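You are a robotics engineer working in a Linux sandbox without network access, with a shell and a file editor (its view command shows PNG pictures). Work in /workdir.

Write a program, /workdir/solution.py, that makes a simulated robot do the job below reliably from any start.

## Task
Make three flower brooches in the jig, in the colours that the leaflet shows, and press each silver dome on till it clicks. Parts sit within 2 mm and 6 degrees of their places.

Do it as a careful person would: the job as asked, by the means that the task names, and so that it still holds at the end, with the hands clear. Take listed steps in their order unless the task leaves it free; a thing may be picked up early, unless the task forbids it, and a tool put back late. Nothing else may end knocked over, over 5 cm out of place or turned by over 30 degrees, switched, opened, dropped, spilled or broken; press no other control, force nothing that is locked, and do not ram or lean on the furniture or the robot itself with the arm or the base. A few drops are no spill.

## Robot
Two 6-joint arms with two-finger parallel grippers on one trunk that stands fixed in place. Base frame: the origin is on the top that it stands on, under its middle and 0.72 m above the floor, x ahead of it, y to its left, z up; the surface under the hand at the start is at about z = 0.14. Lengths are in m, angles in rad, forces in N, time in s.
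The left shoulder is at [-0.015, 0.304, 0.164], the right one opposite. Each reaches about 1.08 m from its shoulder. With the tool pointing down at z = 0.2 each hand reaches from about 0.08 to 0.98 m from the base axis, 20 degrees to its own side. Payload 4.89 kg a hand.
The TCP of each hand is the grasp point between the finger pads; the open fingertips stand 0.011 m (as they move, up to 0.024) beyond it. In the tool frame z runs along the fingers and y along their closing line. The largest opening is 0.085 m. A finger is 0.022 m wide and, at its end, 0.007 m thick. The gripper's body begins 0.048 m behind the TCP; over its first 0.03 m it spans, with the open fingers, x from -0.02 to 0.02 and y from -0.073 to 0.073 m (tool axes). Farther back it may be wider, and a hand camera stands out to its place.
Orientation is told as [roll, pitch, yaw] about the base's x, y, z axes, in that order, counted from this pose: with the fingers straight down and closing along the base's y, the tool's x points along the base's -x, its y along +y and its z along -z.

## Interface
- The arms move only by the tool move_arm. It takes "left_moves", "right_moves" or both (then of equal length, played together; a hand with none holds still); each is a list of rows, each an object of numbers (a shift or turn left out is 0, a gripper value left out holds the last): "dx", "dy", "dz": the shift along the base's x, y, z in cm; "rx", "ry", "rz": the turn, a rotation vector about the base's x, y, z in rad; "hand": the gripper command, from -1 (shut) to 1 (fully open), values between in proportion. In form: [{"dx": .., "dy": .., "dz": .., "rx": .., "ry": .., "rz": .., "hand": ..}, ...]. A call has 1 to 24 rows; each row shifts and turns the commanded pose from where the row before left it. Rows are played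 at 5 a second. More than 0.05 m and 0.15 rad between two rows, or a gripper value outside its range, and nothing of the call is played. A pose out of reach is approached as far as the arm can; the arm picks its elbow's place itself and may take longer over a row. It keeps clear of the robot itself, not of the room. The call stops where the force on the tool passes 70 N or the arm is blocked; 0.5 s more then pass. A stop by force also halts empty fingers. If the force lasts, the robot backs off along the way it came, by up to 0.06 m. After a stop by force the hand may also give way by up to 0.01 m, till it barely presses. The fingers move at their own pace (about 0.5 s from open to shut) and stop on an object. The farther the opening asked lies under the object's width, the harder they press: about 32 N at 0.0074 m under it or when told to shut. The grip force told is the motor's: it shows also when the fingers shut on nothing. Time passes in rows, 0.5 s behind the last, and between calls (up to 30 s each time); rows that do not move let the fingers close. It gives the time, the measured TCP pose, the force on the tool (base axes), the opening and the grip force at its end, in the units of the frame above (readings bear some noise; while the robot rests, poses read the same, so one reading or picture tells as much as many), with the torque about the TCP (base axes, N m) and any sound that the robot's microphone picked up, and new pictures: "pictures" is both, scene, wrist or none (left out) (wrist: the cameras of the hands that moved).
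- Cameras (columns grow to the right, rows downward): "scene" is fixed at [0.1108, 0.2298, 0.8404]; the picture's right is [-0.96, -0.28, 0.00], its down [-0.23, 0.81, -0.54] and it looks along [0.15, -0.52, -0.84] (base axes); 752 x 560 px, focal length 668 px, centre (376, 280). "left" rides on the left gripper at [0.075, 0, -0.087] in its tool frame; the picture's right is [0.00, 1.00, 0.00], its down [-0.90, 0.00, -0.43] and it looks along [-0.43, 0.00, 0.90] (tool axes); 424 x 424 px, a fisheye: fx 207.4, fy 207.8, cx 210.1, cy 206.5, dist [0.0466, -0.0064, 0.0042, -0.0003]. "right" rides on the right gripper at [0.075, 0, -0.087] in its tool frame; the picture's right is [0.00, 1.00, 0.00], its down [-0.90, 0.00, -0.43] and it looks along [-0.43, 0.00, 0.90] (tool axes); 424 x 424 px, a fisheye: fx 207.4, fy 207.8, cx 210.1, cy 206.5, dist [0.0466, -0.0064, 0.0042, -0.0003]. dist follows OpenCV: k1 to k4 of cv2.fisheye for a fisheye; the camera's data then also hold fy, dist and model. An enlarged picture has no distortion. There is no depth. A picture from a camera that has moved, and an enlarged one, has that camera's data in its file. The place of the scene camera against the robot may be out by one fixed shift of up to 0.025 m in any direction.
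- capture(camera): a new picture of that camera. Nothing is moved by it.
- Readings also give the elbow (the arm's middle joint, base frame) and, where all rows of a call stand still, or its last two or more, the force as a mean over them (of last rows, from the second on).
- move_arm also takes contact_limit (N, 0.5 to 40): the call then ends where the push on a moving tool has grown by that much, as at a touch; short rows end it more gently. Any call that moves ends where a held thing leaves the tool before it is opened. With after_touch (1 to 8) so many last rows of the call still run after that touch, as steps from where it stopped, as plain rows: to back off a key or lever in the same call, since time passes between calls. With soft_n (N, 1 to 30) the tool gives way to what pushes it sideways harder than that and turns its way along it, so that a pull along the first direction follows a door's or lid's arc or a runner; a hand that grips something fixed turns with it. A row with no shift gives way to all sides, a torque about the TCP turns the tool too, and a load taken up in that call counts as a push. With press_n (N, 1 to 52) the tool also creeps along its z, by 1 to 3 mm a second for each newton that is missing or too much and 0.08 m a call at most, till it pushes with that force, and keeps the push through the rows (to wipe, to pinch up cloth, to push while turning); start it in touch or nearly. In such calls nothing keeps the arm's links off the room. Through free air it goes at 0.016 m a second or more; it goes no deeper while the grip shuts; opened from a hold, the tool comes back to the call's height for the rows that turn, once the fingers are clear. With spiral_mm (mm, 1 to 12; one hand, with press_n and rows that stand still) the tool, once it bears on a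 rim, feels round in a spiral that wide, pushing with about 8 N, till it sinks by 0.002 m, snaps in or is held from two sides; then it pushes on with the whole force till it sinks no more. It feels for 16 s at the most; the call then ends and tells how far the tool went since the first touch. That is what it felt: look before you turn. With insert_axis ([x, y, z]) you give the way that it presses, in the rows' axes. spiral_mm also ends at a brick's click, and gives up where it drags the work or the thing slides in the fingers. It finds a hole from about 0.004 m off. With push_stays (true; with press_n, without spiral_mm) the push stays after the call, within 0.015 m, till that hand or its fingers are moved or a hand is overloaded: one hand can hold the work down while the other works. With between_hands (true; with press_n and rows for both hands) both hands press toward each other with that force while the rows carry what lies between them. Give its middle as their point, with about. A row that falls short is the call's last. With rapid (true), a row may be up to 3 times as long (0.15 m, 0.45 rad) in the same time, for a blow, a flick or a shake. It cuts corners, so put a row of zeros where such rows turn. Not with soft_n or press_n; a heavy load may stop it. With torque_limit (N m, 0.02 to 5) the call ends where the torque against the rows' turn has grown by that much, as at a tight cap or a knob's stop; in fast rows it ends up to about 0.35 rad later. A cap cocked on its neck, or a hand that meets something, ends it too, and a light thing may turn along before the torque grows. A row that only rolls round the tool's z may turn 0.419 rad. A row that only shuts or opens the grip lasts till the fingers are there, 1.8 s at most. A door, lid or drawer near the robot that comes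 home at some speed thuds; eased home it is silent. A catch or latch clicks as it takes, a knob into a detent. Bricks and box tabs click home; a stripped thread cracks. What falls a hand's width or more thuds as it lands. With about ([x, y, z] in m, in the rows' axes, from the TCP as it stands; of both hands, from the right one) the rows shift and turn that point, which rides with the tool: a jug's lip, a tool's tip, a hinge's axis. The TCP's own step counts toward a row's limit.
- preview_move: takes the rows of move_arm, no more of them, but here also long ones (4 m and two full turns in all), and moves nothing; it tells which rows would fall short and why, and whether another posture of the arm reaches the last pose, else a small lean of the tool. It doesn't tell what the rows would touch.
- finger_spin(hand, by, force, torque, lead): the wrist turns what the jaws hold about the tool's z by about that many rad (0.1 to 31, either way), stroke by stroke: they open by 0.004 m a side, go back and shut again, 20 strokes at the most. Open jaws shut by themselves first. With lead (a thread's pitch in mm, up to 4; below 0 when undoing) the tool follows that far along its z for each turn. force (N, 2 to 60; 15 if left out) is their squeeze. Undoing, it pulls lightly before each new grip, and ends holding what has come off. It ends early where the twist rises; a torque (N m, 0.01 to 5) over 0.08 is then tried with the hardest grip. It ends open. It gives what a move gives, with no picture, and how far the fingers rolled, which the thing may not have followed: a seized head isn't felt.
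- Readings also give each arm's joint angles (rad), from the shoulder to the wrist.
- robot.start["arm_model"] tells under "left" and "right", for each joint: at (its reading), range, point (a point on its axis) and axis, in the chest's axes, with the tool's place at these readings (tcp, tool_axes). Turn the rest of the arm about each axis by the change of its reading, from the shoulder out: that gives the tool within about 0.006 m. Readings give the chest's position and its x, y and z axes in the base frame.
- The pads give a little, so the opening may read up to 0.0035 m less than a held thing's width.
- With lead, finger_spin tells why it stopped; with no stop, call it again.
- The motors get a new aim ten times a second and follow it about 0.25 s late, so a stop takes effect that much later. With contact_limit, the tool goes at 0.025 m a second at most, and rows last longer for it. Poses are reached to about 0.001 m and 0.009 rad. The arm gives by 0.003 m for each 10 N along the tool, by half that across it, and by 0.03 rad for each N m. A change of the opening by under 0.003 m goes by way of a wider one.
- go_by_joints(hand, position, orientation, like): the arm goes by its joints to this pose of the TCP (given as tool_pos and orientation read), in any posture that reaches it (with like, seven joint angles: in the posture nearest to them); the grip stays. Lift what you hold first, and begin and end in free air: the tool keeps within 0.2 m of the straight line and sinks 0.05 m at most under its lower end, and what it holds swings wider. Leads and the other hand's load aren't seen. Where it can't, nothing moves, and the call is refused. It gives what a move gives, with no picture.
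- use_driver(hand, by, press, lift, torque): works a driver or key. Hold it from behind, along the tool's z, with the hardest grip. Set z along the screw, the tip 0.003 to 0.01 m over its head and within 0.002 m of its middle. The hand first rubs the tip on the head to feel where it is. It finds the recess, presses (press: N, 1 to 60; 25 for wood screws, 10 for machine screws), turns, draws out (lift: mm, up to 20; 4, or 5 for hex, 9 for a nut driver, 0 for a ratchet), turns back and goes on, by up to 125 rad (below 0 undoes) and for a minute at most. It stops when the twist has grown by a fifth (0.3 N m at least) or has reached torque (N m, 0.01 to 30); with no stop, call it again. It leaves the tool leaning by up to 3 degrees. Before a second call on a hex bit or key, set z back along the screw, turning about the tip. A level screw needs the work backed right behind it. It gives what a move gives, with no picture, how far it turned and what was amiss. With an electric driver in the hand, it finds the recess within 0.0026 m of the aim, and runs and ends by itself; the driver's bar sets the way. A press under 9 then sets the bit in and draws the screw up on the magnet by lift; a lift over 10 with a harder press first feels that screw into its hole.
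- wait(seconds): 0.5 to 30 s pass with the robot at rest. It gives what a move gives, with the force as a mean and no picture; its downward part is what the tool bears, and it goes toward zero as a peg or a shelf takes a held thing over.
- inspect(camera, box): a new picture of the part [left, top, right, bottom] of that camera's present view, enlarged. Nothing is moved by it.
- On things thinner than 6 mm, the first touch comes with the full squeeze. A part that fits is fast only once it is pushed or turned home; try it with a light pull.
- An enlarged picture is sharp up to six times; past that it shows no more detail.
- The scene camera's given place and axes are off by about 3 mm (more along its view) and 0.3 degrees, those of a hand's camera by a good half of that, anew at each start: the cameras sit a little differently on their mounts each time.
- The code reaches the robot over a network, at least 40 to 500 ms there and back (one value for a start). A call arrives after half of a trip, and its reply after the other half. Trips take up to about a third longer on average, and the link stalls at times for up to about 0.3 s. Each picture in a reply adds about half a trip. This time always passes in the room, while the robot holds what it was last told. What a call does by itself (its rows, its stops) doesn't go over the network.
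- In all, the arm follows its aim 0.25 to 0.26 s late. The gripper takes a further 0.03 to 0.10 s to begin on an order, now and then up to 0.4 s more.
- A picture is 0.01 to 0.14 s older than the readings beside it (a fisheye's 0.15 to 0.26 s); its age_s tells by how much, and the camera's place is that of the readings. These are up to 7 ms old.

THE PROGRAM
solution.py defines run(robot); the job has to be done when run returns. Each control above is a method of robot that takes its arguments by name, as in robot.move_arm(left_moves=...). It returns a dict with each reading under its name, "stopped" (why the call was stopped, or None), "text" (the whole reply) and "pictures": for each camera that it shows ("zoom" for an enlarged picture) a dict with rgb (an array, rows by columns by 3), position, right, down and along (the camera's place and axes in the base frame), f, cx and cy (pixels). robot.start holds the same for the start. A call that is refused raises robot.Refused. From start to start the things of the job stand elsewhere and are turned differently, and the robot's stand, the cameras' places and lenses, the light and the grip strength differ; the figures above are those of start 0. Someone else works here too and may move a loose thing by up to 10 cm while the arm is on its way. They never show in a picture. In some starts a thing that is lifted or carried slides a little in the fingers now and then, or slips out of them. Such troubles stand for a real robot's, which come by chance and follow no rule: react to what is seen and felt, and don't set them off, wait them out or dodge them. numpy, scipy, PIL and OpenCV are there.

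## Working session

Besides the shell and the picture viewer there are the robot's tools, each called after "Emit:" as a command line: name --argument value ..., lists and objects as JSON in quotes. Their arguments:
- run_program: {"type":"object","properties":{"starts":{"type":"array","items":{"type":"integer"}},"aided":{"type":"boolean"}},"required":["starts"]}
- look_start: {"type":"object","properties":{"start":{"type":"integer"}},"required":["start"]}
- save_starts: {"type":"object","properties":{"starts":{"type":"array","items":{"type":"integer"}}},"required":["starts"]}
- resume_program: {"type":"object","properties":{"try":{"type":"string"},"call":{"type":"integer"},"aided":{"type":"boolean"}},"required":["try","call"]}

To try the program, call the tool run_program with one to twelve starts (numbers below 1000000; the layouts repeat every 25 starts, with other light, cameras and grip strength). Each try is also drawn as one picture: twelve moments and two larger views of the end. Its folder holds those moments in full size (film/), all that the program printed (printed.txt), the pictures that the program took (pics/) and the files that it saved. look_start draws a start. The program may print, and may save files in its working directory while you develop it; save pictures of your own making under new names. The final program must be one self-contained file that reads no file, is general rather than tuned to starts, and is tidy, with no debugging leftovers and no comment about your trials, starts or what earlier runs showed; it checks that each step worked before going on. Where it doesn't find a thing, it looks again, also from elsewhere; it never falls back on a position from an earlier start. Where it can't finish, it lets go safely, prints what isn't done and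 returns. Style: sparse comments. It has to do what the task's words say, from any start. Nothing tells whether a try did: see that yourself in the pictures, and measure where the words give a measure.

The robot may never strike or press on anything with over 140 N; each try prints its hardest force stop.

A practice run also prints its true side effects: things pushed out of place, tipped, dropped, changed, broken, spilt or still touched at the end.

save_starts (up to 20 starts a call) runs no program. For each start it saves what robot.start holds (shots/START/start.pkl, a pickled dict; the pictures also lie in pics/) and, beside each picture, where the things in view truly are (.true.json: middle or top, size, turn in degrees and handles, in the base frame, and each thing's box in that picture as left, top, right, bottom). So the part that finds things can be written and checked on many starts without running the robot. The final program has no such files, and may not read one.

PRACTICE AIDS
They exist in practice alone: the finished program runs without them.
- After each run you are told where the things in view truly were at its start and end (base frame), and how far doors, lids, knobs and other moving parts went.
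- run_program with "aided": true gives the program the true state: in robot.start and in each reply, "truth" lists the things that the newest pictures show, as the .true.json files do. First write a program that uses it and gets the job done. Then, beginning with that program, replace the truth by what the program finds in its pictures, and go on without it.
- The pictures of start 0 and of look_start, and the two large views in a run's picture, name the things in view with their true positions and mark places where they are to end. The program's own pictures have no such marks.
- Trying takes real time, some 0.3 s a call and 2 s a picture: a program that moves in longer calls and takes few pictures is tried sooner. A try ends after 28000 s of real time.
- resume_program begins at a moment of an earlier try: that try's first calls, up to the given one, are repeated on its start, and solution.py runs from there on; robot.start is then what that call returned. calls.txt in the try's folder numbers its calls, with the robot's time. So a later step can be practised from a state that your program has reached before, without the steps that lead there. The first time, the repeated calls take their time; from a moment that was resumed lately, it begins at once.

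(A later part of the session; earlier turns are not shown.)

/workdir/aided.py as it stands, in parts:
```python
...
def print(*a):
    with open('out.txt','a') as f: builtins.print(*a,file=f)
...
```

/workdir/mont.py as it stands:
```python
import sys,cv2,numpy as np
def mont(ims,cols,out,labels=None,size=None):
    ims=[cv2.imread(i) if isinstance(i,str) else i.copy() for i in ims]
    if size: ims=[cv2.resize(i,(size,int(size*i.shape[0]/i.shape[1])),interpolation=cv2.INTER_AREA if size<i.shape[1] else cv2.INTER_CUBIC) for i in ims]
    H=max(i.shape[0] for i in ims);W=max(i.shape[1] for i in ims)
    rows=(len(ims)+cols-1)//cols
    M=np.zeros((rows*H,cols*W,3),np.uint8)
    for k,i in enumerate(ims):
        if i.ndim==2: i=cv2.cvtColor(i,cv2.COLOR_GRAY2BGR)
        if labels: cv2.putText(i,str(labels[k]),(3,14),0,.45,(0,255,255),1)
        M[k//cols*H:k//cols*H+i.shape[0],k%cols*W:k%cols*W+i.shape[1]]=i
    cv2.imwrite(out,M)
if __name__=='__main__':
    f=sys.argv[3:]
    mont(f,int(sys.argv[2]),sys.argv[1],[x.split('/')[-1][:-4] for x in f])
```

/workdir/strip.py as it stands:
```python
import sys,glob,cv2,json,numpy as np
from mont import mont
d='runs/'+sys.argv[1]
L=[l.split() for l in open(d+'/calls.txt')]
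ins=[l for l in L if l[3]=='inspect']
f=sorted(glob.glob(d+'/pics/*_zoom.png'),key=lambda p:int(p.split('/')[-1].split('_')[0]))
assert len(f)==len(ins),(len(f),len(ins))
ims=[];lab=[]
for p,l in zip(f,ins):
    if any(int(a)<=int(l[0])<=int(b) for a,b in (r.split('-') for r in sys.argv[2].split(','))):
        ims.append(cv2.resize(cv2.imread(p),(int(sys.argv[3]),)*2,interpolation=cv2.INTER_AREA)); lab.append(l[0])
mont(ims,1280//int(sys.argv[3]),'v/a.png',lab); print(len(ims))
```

```bash
cd /workdir && sed -n 620,890p solution.py; ls runs/047_start9809; head -30 runs/047_start9809/calls.txt; ls *.py
```

```text
                       for i in range(0, count, 24))

    def rise(self, height):
        if self.position[2] < height - .005:
            here = Grasp(self.position, self.yaw, self.pitch if self.pitch > .1 else 0., 0.)
            lift, cramped = height - self.position[2], apart(self.position, self.base) < UPRIGHT_REACH
            self.go(here.raised(lift) if cramped else self.position + lift * UP, here.yaw, here.pitch, step=.02)

    def grip(self, opening):
        self.play(right_moves=[dict(hand=float(np.clip(opening / .0425 - 1, -1, 1)))])

    def let_go(self, gap=.008):
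        self.hold = None
        self.grip(self.opening + gap)

    def reaches(self, grasp):
        poses = [(grasp.raised(height), frame(grasp.yaw, grasp.pitch)) for height in (.06, .04, .02, .01, 0)]
        way = self.path(poses[0][0], grasp.yaw, grasp.pitch, .2)
        rows = self.rows(way[-2::-3][::-1] + poses)
        return 'fall short' not in self.robot.preview_move(right_moves=rows)['text']

    def look_at(self, points):
        """An enlarged picture of the part of the fisheye's view that holds these points."""
        local = (points - self.position - self.axes @ self.mount) @ self.axes @ self.mount_axes
        off_axis = np.hypot(local[:, 0], local[:, 1]) + 1e-9
        angle = np.arctan2(off_axis, local[:, 2])
        radius = angle * np.polyval([*self.lens['dist'][::-1], 1], angle ** 2)
        pixels = self.lens['f'] * local[:, :2] * (radius / off_axis)[:, None] + [self.lens['cx'], self.lens['cy']]
        size = np.array(self.lens['rgb'].shape[1::-1])
        low = np.clip(pixels.min(0), 0, size - 24)
        high = np.clip(pixels.max(0), low + 24, size)
        reply = self.robot.inspect(camera='right', box=[int(v) for v in (*low, *high)])
        return View(reply['pictures']['zoom'], self.fix)

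    def look(self, centre, radius):
        return self.look_at(arc(radius, 0, count=16)[:, :3] + centre)

    def look_down(self, centre, radius, stand):
        """Look at a place with the hand at `stand` from it, or as near to that as the arm can come."""
        stand = np.array([centre[0], centre[1], 0]) + stand
        low = stand[2] < .25
        stand += heading(self.bearing(stand)) * max(0, (.25 if low else .19) - apart(stand, self.base))
        if low:
            stand[0] = min(stand[0], LOW_REACH)
        self.rise(.16)
        self.go(stand, 0.)
        return self.look(centre, radius)


class Bench:
    """What the hand camera has shown of the table, the jig and the loose parts."""

    def __init__(self, arm):
        self.arm = arm
        self.parts = []
        self.stacks = [[] for _ in POCKETS]
        self.table = np.zeros(MAP.shape[:2], bool)
        self.blue = np.zeros(MAP.shape[:2], bool)
        self.space = None
        self.jig, self.jig_yaw = None, 0.

    @property
    def fitted(self):
        return [part for stack in self.stacks for part in stack]

    def pocket(self, index):
        return self.jig + turned(POCKETS[index], self.jig_yaw)

    def from_jig(self, points):
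        """Distance to the jig's outline, below zero inside it."""
        beyond = np.abs(turned(points - self.jig, -self.jig_yaw)[..., :2]) - JIG_HALF
        return np.linalg.norm(np.maximum(beyond, 0), axis=-1) + np.minimum(beyond.max(-1), 0)

    def floor(self, points):
        """The height of the table, jig or brooch under these points."""
        in_pocket = np.any([apart(points, self.pocket(index)) < .016 for index in range(len(POCKETS))], 0)
        heights = [(self.from_jig(points) < -.003) * np.where(in_pocket, BACK.seat, JIG_TOP)]
        heights += [(apart(points, part.position) < .75 * part.kind.radius) * (part.kind.seat + .008)
                    for part in self.fitted]
        return np.max(heights, 0)

    def survey(self, tiles, height=.27):
        for x, y in tiles:
            self.scan(np.array([x, y, 0]), height)

    def scan(self, centre, height):
        """Look down on a patch of the table and enlarge whatever might be a part."""
        half = .5 * (height + .09)
        view = self.arm.look_down(centre, half, (.075, 0, height))
        plain = self.map_table(view)
        for guess in candidates(view, centre + .007 * UP, half + .02, upright_shapes(), .42) * [1, 1, 0]:
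            if plain[cell_of(guess + arc(.036, 0)[:, :3])].mean() > .3 and self.room(guess) > .004:
                self.identify(guess, half / 3)

    def fallen_sightings(self, kind, centre, checked):
        """The parts of this kind that close views find where a wide view of `centre` hints at one."""
        wide = self.arm.look_down(centre, .15, (.075, 0, .2))
        known = self.parts + [part for part in self.fitted if part.kind is kind or not kind.petal]
        taken = [wide.at_height(part.position + WAIST * UP, JIG_TOP) for part in known] + checked
        shapes = [fallen_outline(kind, UP, np.zeros(3), attitude) for row in attitudes(kind) for attitude in row]
        guesses = [guess for guess in candidates(wide, centre, .16, shapes, .25)
                   if self.space[cell_of(guess)] > -.01 and all(apart(guess, spot) > .008 for spot in taken)]
        for guess in guesses[:20]:
            checked.append(guess)
            ray = np.array([wide.at_height(guess, z) for z in np.arange(.004, .046, .002)])
            spots = (ray[:, None, None] + lattice(.01 if kind.petal else .018, .0012)).reshape(-1, 3)
            height = spots[:, 2] - self.floor(spots)
            free = np.all([apart(spots, part.position) > .009 for part in known], 0)
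            spots = spots[free & (height > .001) & (height < kind.radius + .004)]
            views = [self.arm.look_down(guess, .045, (.03, aside, .165)) for aside in (-.08, .08)]
            part = fit_fallen(views, kind, spots, self.floor)
            new = all(apart(part.position, other.position) > .006 for other in known)
            least = kind.proof - (.13 if self.room(part.position * [1, 1, 0]) > .02 else .02)
            if new and part.score > least and self.space[cell_of(part.position)] > -.003:
                yield part

    def find_fallen(self, lost, place):
        """Look for a part that may lie anyhow and on anything near `place`."""
        self.forget(lost)
        self.measure_space()
        self.arm.grip(.07)
        found, checked = [], []
        for aside in (0, -.11, .11):
            for part in self.fallen_sightings(lost.kind, np.array([place[0], place[1] + aside, JIG_TOP]), checked):
                if part.colour == lost.colour:
                    found.append(part)
                    if part.score > lost.kind.proof + .08:
                        break
            if found:
                part = max(found, key=lambda fit: fit.score)
                if part.mislaid:
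                    part.tried = lost.tried
                else:
                    part.position[2], part.axis = 0, UP
                self.parts.append(part)
                return

    def map_table(self, view):
        """Add the wide plain areas that join up with the known table."""
        colours = view.sample(tint(cv2.GaussianBlur(view.rgb, (0, 0), 1.3)), MAP)
        steepness = np.sqrt(sum((g * g).sum(2) for g in gradients(colours)))
        plain = (steepness < .044) & view.covers(MAP)
        labels, count = ndimage.label(ndimage.binary_erosion(plain, iterations=2))
        shared = np.bincount(labels[self.table if self.table.any() else plain], minlength=count + 1)
        shared[0] = 0
        joined = shared > (400 if self.table.any() else shared.max() - 1)
        self.table |= ndimage.binary_dilation(joined[labels], iterations=2)
        top = tint(view.sample(view.rgb, MAP + JIG_TOP * UP))
        self.blue |= (top[..., 2] < -.25) & (top[..., 1] < 0) & view.covers(MAP + JIG_TOP * UP)
        return plain

    def identify(self, guess, radius):
        view = self.arm.look(guess + .008 * UP, radius)
        part = max((fit_part(view, kind, guess, .006) for kind in KINDS), key=lambda p: p.score)
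        if part.seen:
            self.parts.append(part)
            self.table |= apart(MAP, part.position) < part.kind.radius + .012

    def forget(self, part):
        self.parts = [other for other in self.parts if other is not part]

    def blue_oblongs(self):
        """The places and yaws at which the jig's shape best fits what looked blue."""
        yaws, scores = np.radians(np.arange(-90, 90, 3)), []
        for yaw in yaws:
            gap = (np.abs(turned(lattice(.14, CELL), -yaw)[..., :2]) - JIG_HALF).max(-1)
            inner, outer = gap < 0, np.abs(gap - .01) < .01
            scores.append(cv2.filter2D(np.float32(self.blue), -1, inner / inner.sum() - outer / outer.sum()))
        best = ndimage.gaussian_filter(np.max(scores, 0), 2) * (MAP[..., 0] < .5)
        peaks = (best == ndimage.maximum_filter(best, 15)) & (best > .3)
        order = np.argsort(-best[peaks])[:3]
        return zip(MAP[peaks][order], yaws[np.argmax(scores, 0)][peaks][order])

    def jig_sightings(self):
        """A close view, position and yaw for each blue oblong that proves to be the jig."""
        for centre, yaw in self.blue_oblongs():
            view = self.arm.look_down(centre + JIG_TOP * UP, .125, (.04, 0, .15))
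            yaws = yaw + np.add.outer([0, PI], np.arange(-5, 6) * .015).ravel()
            position, yaw, score = fit_jig(view, centre, yaws, .016)
            if score > .45:
                yield view, position, yaw

    def find_jig(self):
        """Find the jig, and use it to calibrate the hand camera."""
        arm = self.arm
        for view, position, yaw in self.jig_sightings():
            views = [view]
            for turn, height in ((1.3, .1), (2.4, .12), (-1.3, .1), (0, .075)):
                arm.go(position + .04 * heading(turn) + height * UP, turn)
                views.append(arm.look(position + JIG_TOP * UP, .115))
            fix, position, yaw, score = calibrate(views, position, yaw)
            if score > .55:
                arm.fix, self.jig, self.jig_yaw = fix, position, yaw
                self.table |= (self.from_jig(MAP) < .014) | (apart(MAP, arm.base) < .11)
                self.parts = [part for part in self.parts if self.from_jig(part.position) > 0]
                return True
        return False

    def follow_jig(self):
        """Find the jig again after it has been shifted."""
        self.blue[:] = False
        self.map_table(self.arm.look_down(self.jig, .24, (.075, 0, .27)))
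        _, position, yaw = next(self.jig_sightings(), (None, self.jig, self.jig_yaw))
        for part in self.fitted:
            part.position = position + turned(part.position - self.jig, yaw - self.jig_yaw)
        self.jig, self.jig_yaw = position, yaw
        self.table |= self.from_jig(MAP) < .014

    def measure_space(self):
        """Map the distance to the nearest place that is not known to be table, and so may be tall."""
        table = ndimage.binary_closing(self.table, iterations=2)
        self.space = CELL * (ndimage.distance_transform_edt(table) - ndimage.distance_transform_edt(~table))

    def room(self, points, ignore=None):
        """Distance to the nearest part or, for points lower than its top, the jig."""
        room = np.ones(points.shape[:-1])
        if self.jig is not None:
            room = np.where(points[..., 2] < .75 * JIG_TOP, self.from_jig(points), room)
        for part in self.parts + self.fitted:
            if part is not ignore:
                room = np.minimum(room, apart(points, part.position) - part.kind.radius)
        return room

    def crowding(self, grasp, part):
        """A cost for how near the fingers and the hand come to other things."""
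        axes, reach = frame(grasp.yaw, grasp.pitch), grasp.width / 2 + .02
        fingers = [(x, s * reach, tip_length(grasp.width)) for x in (-.011, 0, .011) for s in (-1, 1)]
        fingers, hand = (grasp.position + points @ axes.T for points in (np.array(fingers), HAND))
        room = self.room(fingers, part).min()
        return (150 * max(0, .01 - room) + 400 * max(0, -room)
                + 30 * max(0, .005 - self.space[cell_of(fingers)].min())
                + 8000 * max(0, .003 - self.space[cell_of(hand[hand[:, 2] < .16])].min()) ** 2)

    def grasps(self, part):
        """Ways to take a part, best first: upright where the arm reaches, else leaning in."""
        self.measure_space()
        distance, bearing = apart(part.position, self.arm.base), self.arm.bearing(part.position)
        options, at_base = [], distance < .105
        for pitch in np.radians(LEANS + FLAT_LEANS if at_base else LEANS):
            yaws = bearing + np.radians(np.arange(-110, 111, 10))
            if part.kind.petal and not part.tipped:
                yaws = part.yaw + (0 if pitch else PI / 2) + np.arange(10) * FIFTH / 2
            insets = (0, .006) if at_base else (0,)
            if pitch and part.kind is BACK and not part.tipped:
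                insets = (-.002, .004, .01)
            for yaw in yaws:
                swing = wrap(yaw - bearing - (.3 if pitch else 0))
                wrist = abs(distance + HAND_LENGTH * math.sin(pitch) * np.exp(1j * swing))
                if wrist < UPRIGHT_REACH or abs(swing) > 2:
                    continue
                setbacks = sum(abs(wrap(yaw - old.yaw)) + 2 * abs(pitch - old.pitch) < .45
                               for old in part.tried)
                axis = frame(yaw, pitch).T @ part.axis
                unhandy = 12 * axis[1] ** 2 + 5 * max(0, righting(axis)[1] - .6) + 30 * max(0, pitch - .92)
                for inset in insets:
                    cost = 3 * pitch + (.3 + pitch) * abs(swing) + 40 * abs(inset - insets[0]) + setbacks + unhandy
                    options.append((cost + self.crowding(grasp_on(part, yaw, pitch, inset), part), yaw, pitch, inset))
        return [option[1:] for option in sorted(options)]

    def open_spot(self, near, room, pitch=0.):
        """A place in an upright hand's reach with this much bare room, and the yaw for a hand leaning over it."""
        self.measure_space()
        spots = MAP[::5, ::5].reshape(-1, 3)
        yaws = np.arctan2(*(spots - self.arm.base).T[1::-1]) + (.3 if pitch else 0)
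        outward = np.column_stack([np.cos(yaws), np.sin(yaws), 0 * yaws])
        reach = apart([spots, spots + HAND_LENGTH * math.sin(pitch) * outward], self.arm.base).min(0)
        overhang = spots + 1.4 * HAND_LENGTH * abs(math.sin(pitch)) * outward
        cost = (apart(spots, near) + 10 * np.maximum(room - self.room(spots), 0)
                + 4 * np.maximum(.12 - self.space[cell_of(spots)], 0)
                + 10 * np.maximum(-self.space[cell_of(overhang)], 0)
                + 50 * np.maximum(UPRIGHT_REACH + .022 - reach, 0))
calls.txt
film
film.png
pics
printed.txt
solution.py
1 3.0 s move_arm
2 6.3 s move_arm
3 6.4 s inspect
4 7.1 s inspect
5 7.3 s inspect
6 7.6 s inspect
7 7.8 s inspect
8 8.0 s inspect
9 8.3 s inspect
10 8.6 s inspect
11 8.8 s inspect
12 9.1 s inspect
13 9.3 s inspect
14 9.6 s inspect
15 9.9 s inspect
16 10.1 s inspect
17 10.4 s inspect
18 12.6 s move_arm
19 12.6 s inspect
20 13.5 s inspect
21 13.8 s inspect
22 14.0 s inspect
23 14.3 s inspect
24 14.5 s inspect
25 14.8 s inspect
26 15.1 s inspect
27 15.3 s inspect
28 18.2 s move_arm
29 18.3 s inspect
30 19.1 s inspect
aided.py
base.py
data.py
ends.py
fset.py
fset2.py
gaps.py
geo.py
lay.py
miss.py
mont.py
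off.py
show.py
solution.py
strip.py
t1.py
t10.py
t11.py
t12.py
t13.py
t14.py
t15.py
t16.py
t17.py
t18.py
t19.py
t2.py
t20.py
t21.py
t22.py
t23.py
t24.py
t25.py
t26.py
t27.py
t28.py
t29.py
t3.py
t30.py
t31.py
t32.py
t33.py
t4.py
t5.py
t6.py
t7.py
t8.py
t9.py
truth.py
vis.py
```

```bash
cd /workdir && cat gaps.py; for d in $(ls -d runs/047_* | sort -t t -k3 -n); do echo "$d $(tail -1 $d/calls.txt) printed=$(wc -c < $d/printed.txt)"; done; python gaps.py 047; cat runs/047_start9605/printed.txt; tail -40 runs/047_start9605/calls.txt
```

```text
import sys,glob
for d in sorted(glob.glob('runs/%s_*'%sys.argv[1]),key=lambda d:int(d.split('start')[1])):
    L=[l.split() for l in open(d+'/calls.txt')]
    t=[float(l[1]) for l in L]
    # a search for a fallen part alternates single moves and looks
    s=''.join(l[3][0] for l in L)
    import re
    print(d.split('start')[1],[(m.start()+1,t[m.start()],len(m[0])//2) for m in re.finditer('(mi){3,}',s) if t[m.start()]>75 and m.end()<len(s)-3])
runs/047_start9200 452 549.2 s move_arm printed=0
runs/047_start9301 450 584.7 s move_arm printed=0
runs/047_start9403 489 721.9 s move_arm printed=0
runs/047_start9504 472 684.3 s move_arm printed=0
runs/047_start9605 472 595.6 s move_arm printed=0
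runs/047_start9707 438 532.3 s move_arm printed=0
runs/047_start9809 641 989.2 s move_arm printed=0
runs/047_start9910 495 607.9 s move_arm printed=0
runs/047_start10011 502 696.8 s move_arm printed=0
runs/047_start10112 451 567.6 s move_arm printed=0
runs/047_start10218 510 663.0 s move_arm printed=0
runs/047_start10323 588 988.3 s move_arm printed=0
9200 []
9301 []
9403 []
9504 [(119, 151.9, 3)]
9605 []
9707 []
9809 [(98, 97.0, 33), (180, 359.3, 21)]
9910 []
10011 [(161, 201.1, 5), (185, 254.1, 3)]
10112 []
10218 []
10323 [(82, 91.9, 37), (172, 402.0, 3)]
433 556.1 s move_arm
434 557.2 s move_arm
435 558.3 s move_arm
436 559.4 s move_arm
437 559.6 s inspect
438 561.3 s move_arm
439 561.4 s inspect
440 562.7 s move_arm
441 563.6 s move_arm
442 564.9 s move_arm
443 567.0 s move_arm
444 567.9 s move_arm
445 568.8 s move_arm
446 569.7 s move_arm
447 571.3 s move_arm
448 571.5 s inspect
449 572.6 s move_arm
450 573.7 s move_arm
451 574.8 s move_arm
452 575.7 s move_arm
453 575.9 s inspect
454 577.2 s move_arm
455 577.3 s inspect
456 578.6 s move_arm
457 579.5 s move_arm
458 580.8 s move_arm
459 582.9 s move_arm
460 583.8 s move_arm
461 584.7 s move_arm
462 586.3 s move_arm
463 586.5 s inspect
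464 587.6 s move_arm
465 588.7 s move_arm
466 589.8 s move_arm
467 590.7 s move_arm
468 590.9 s inspect
469 592.2 s move_arm
470 592.4 s inspect
471 593.7 s move_arm
472 595.6 s move_arm
```

```bash
cd /workdir && python strip.py 047_start9605 330-472 128 && cp v/a.png v/s9605.png; python strip.py 047_start9809 85-260 116 && cp v/a.png v/s9809.png; python strip.py 047_start10323 70-220 116 && cp v/a.png v/s10323.png; python strip.py 047_start10011 135-225 128 && cp v/a.png v/s10011.png;  python strip.py 047_start9504 100-160 128 && cp v/a.png v/s9504.png
```

```text
23
60
48
22
12
```

View /workdir/v/s9605.png

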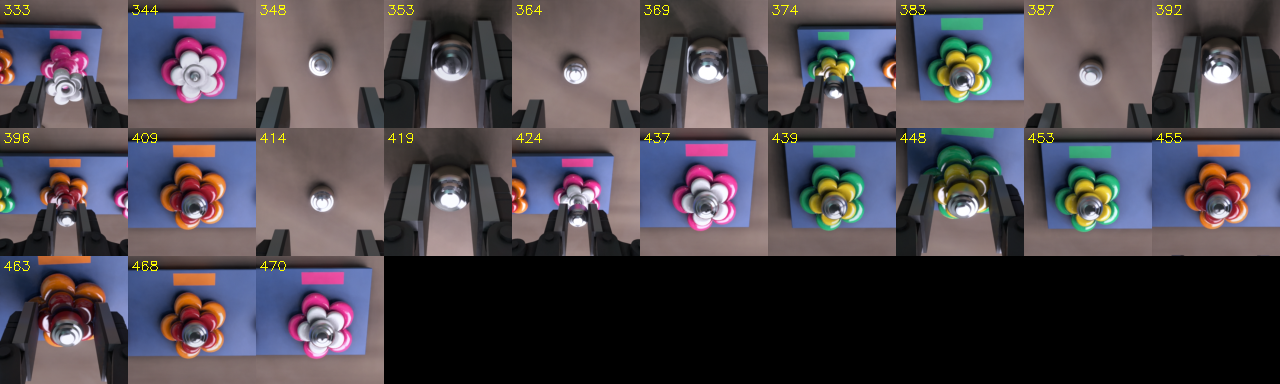

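View /workdir/v/s9809.png

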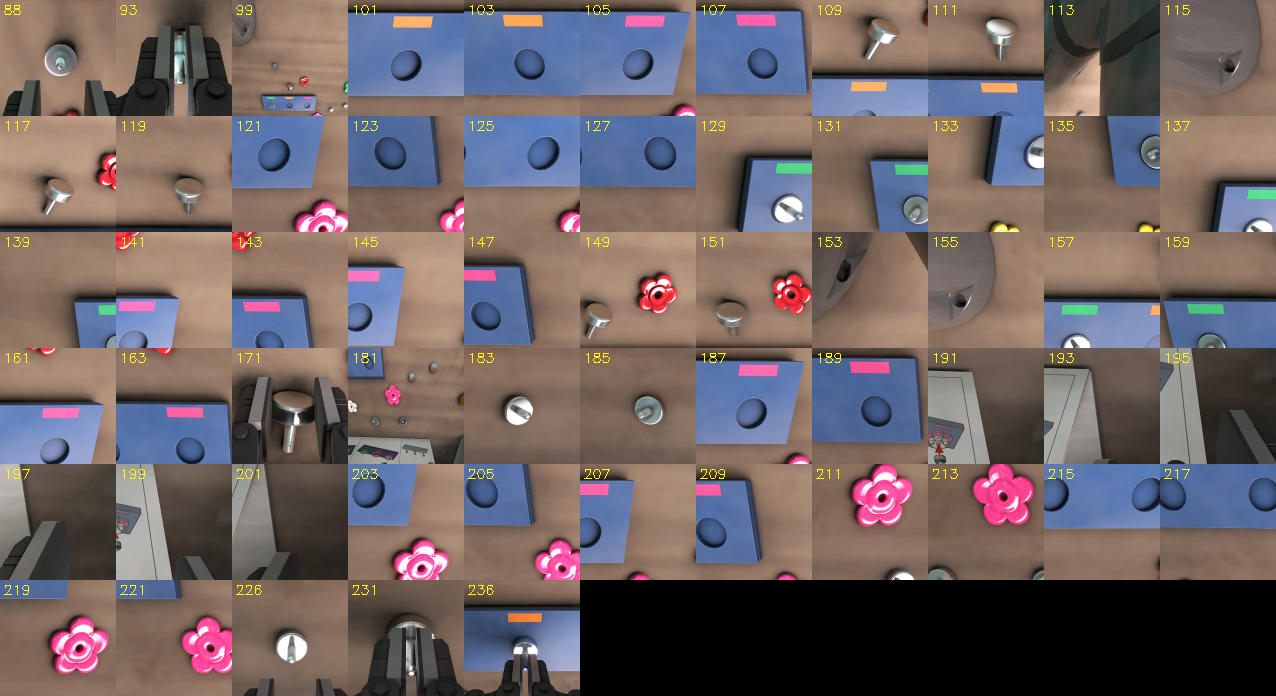

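View /workdir/v/s10323.png

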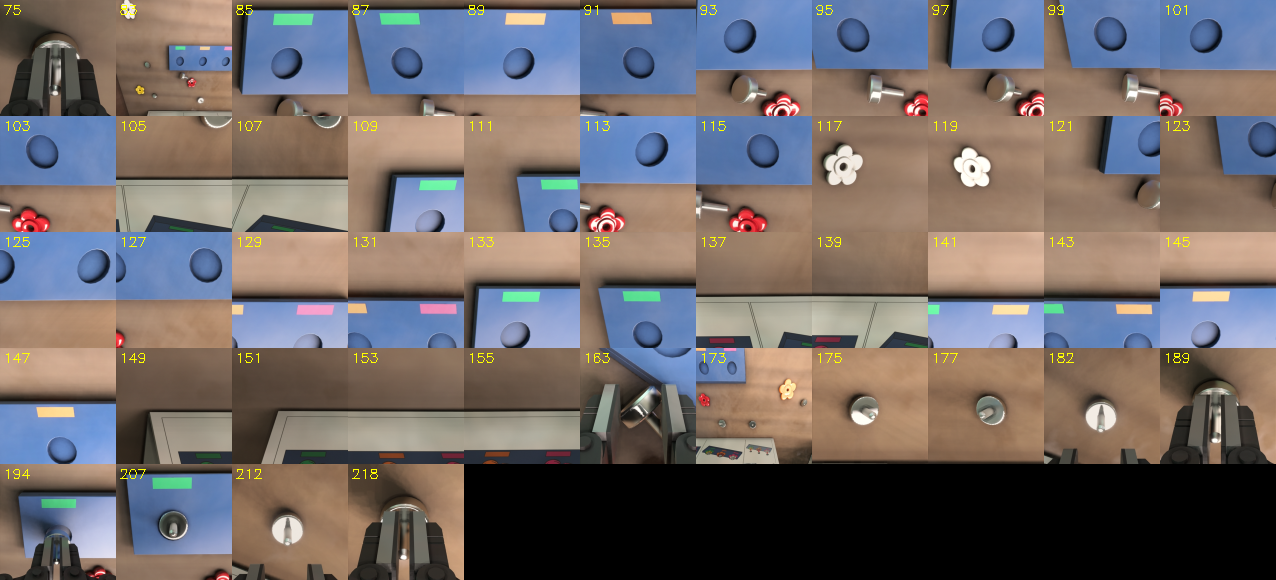

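```bash
cd /workdir && cat > rows.py <<'E'
import sys,glob,cv2,json,numpy as np
from mont import mont
ims=[];lab=[]
N=20
for name in sys.argv[2:]:
    d='runs/%s_start%s'%(sys.argv[1],name)
    L=[l.split() for l in open(d+'/calls.txt')]
    s=''.join(l[3][0] for l in L)
    first=s.index('p') if 'p' in s else 0
    ins=[l for l in L if l[3]=='inspect']
    f=sorted(glob.glob(d+'/pics/*_zoom.png'),key=lambda p:int(p.split('/')[-1].split('_')[0]))
    k=0
    for p,l in zip(f,ins):
        if int(l[0])>first:
            ims.append(cv2.resize(cv2.imread(p),(72,72),interpolation=cv2.INTER_AREA)); lab.append(name if k==0 else ''); k+=1
    print(name,k)
    while len(ims)%N: ims.append(np.zeros((72,72,3),np.uint8)); lab.append('')
mont(ims,N,'v/a.png',lab)
E
python rows.py 047 9200 9301 9403 9504 && cp v/a.png v/r1.png;  python rows.py 047 9707 9910 10011 10112 && cp v/a.png v/r2.png; python rows.py 047 10218 9605 && cp v/a.png v/r3.png
```

```text
9200 63
9301 61
9403 61
9504 70
9707 58
9910 66
10011 76
10112 62
10218 67
9605 64
```

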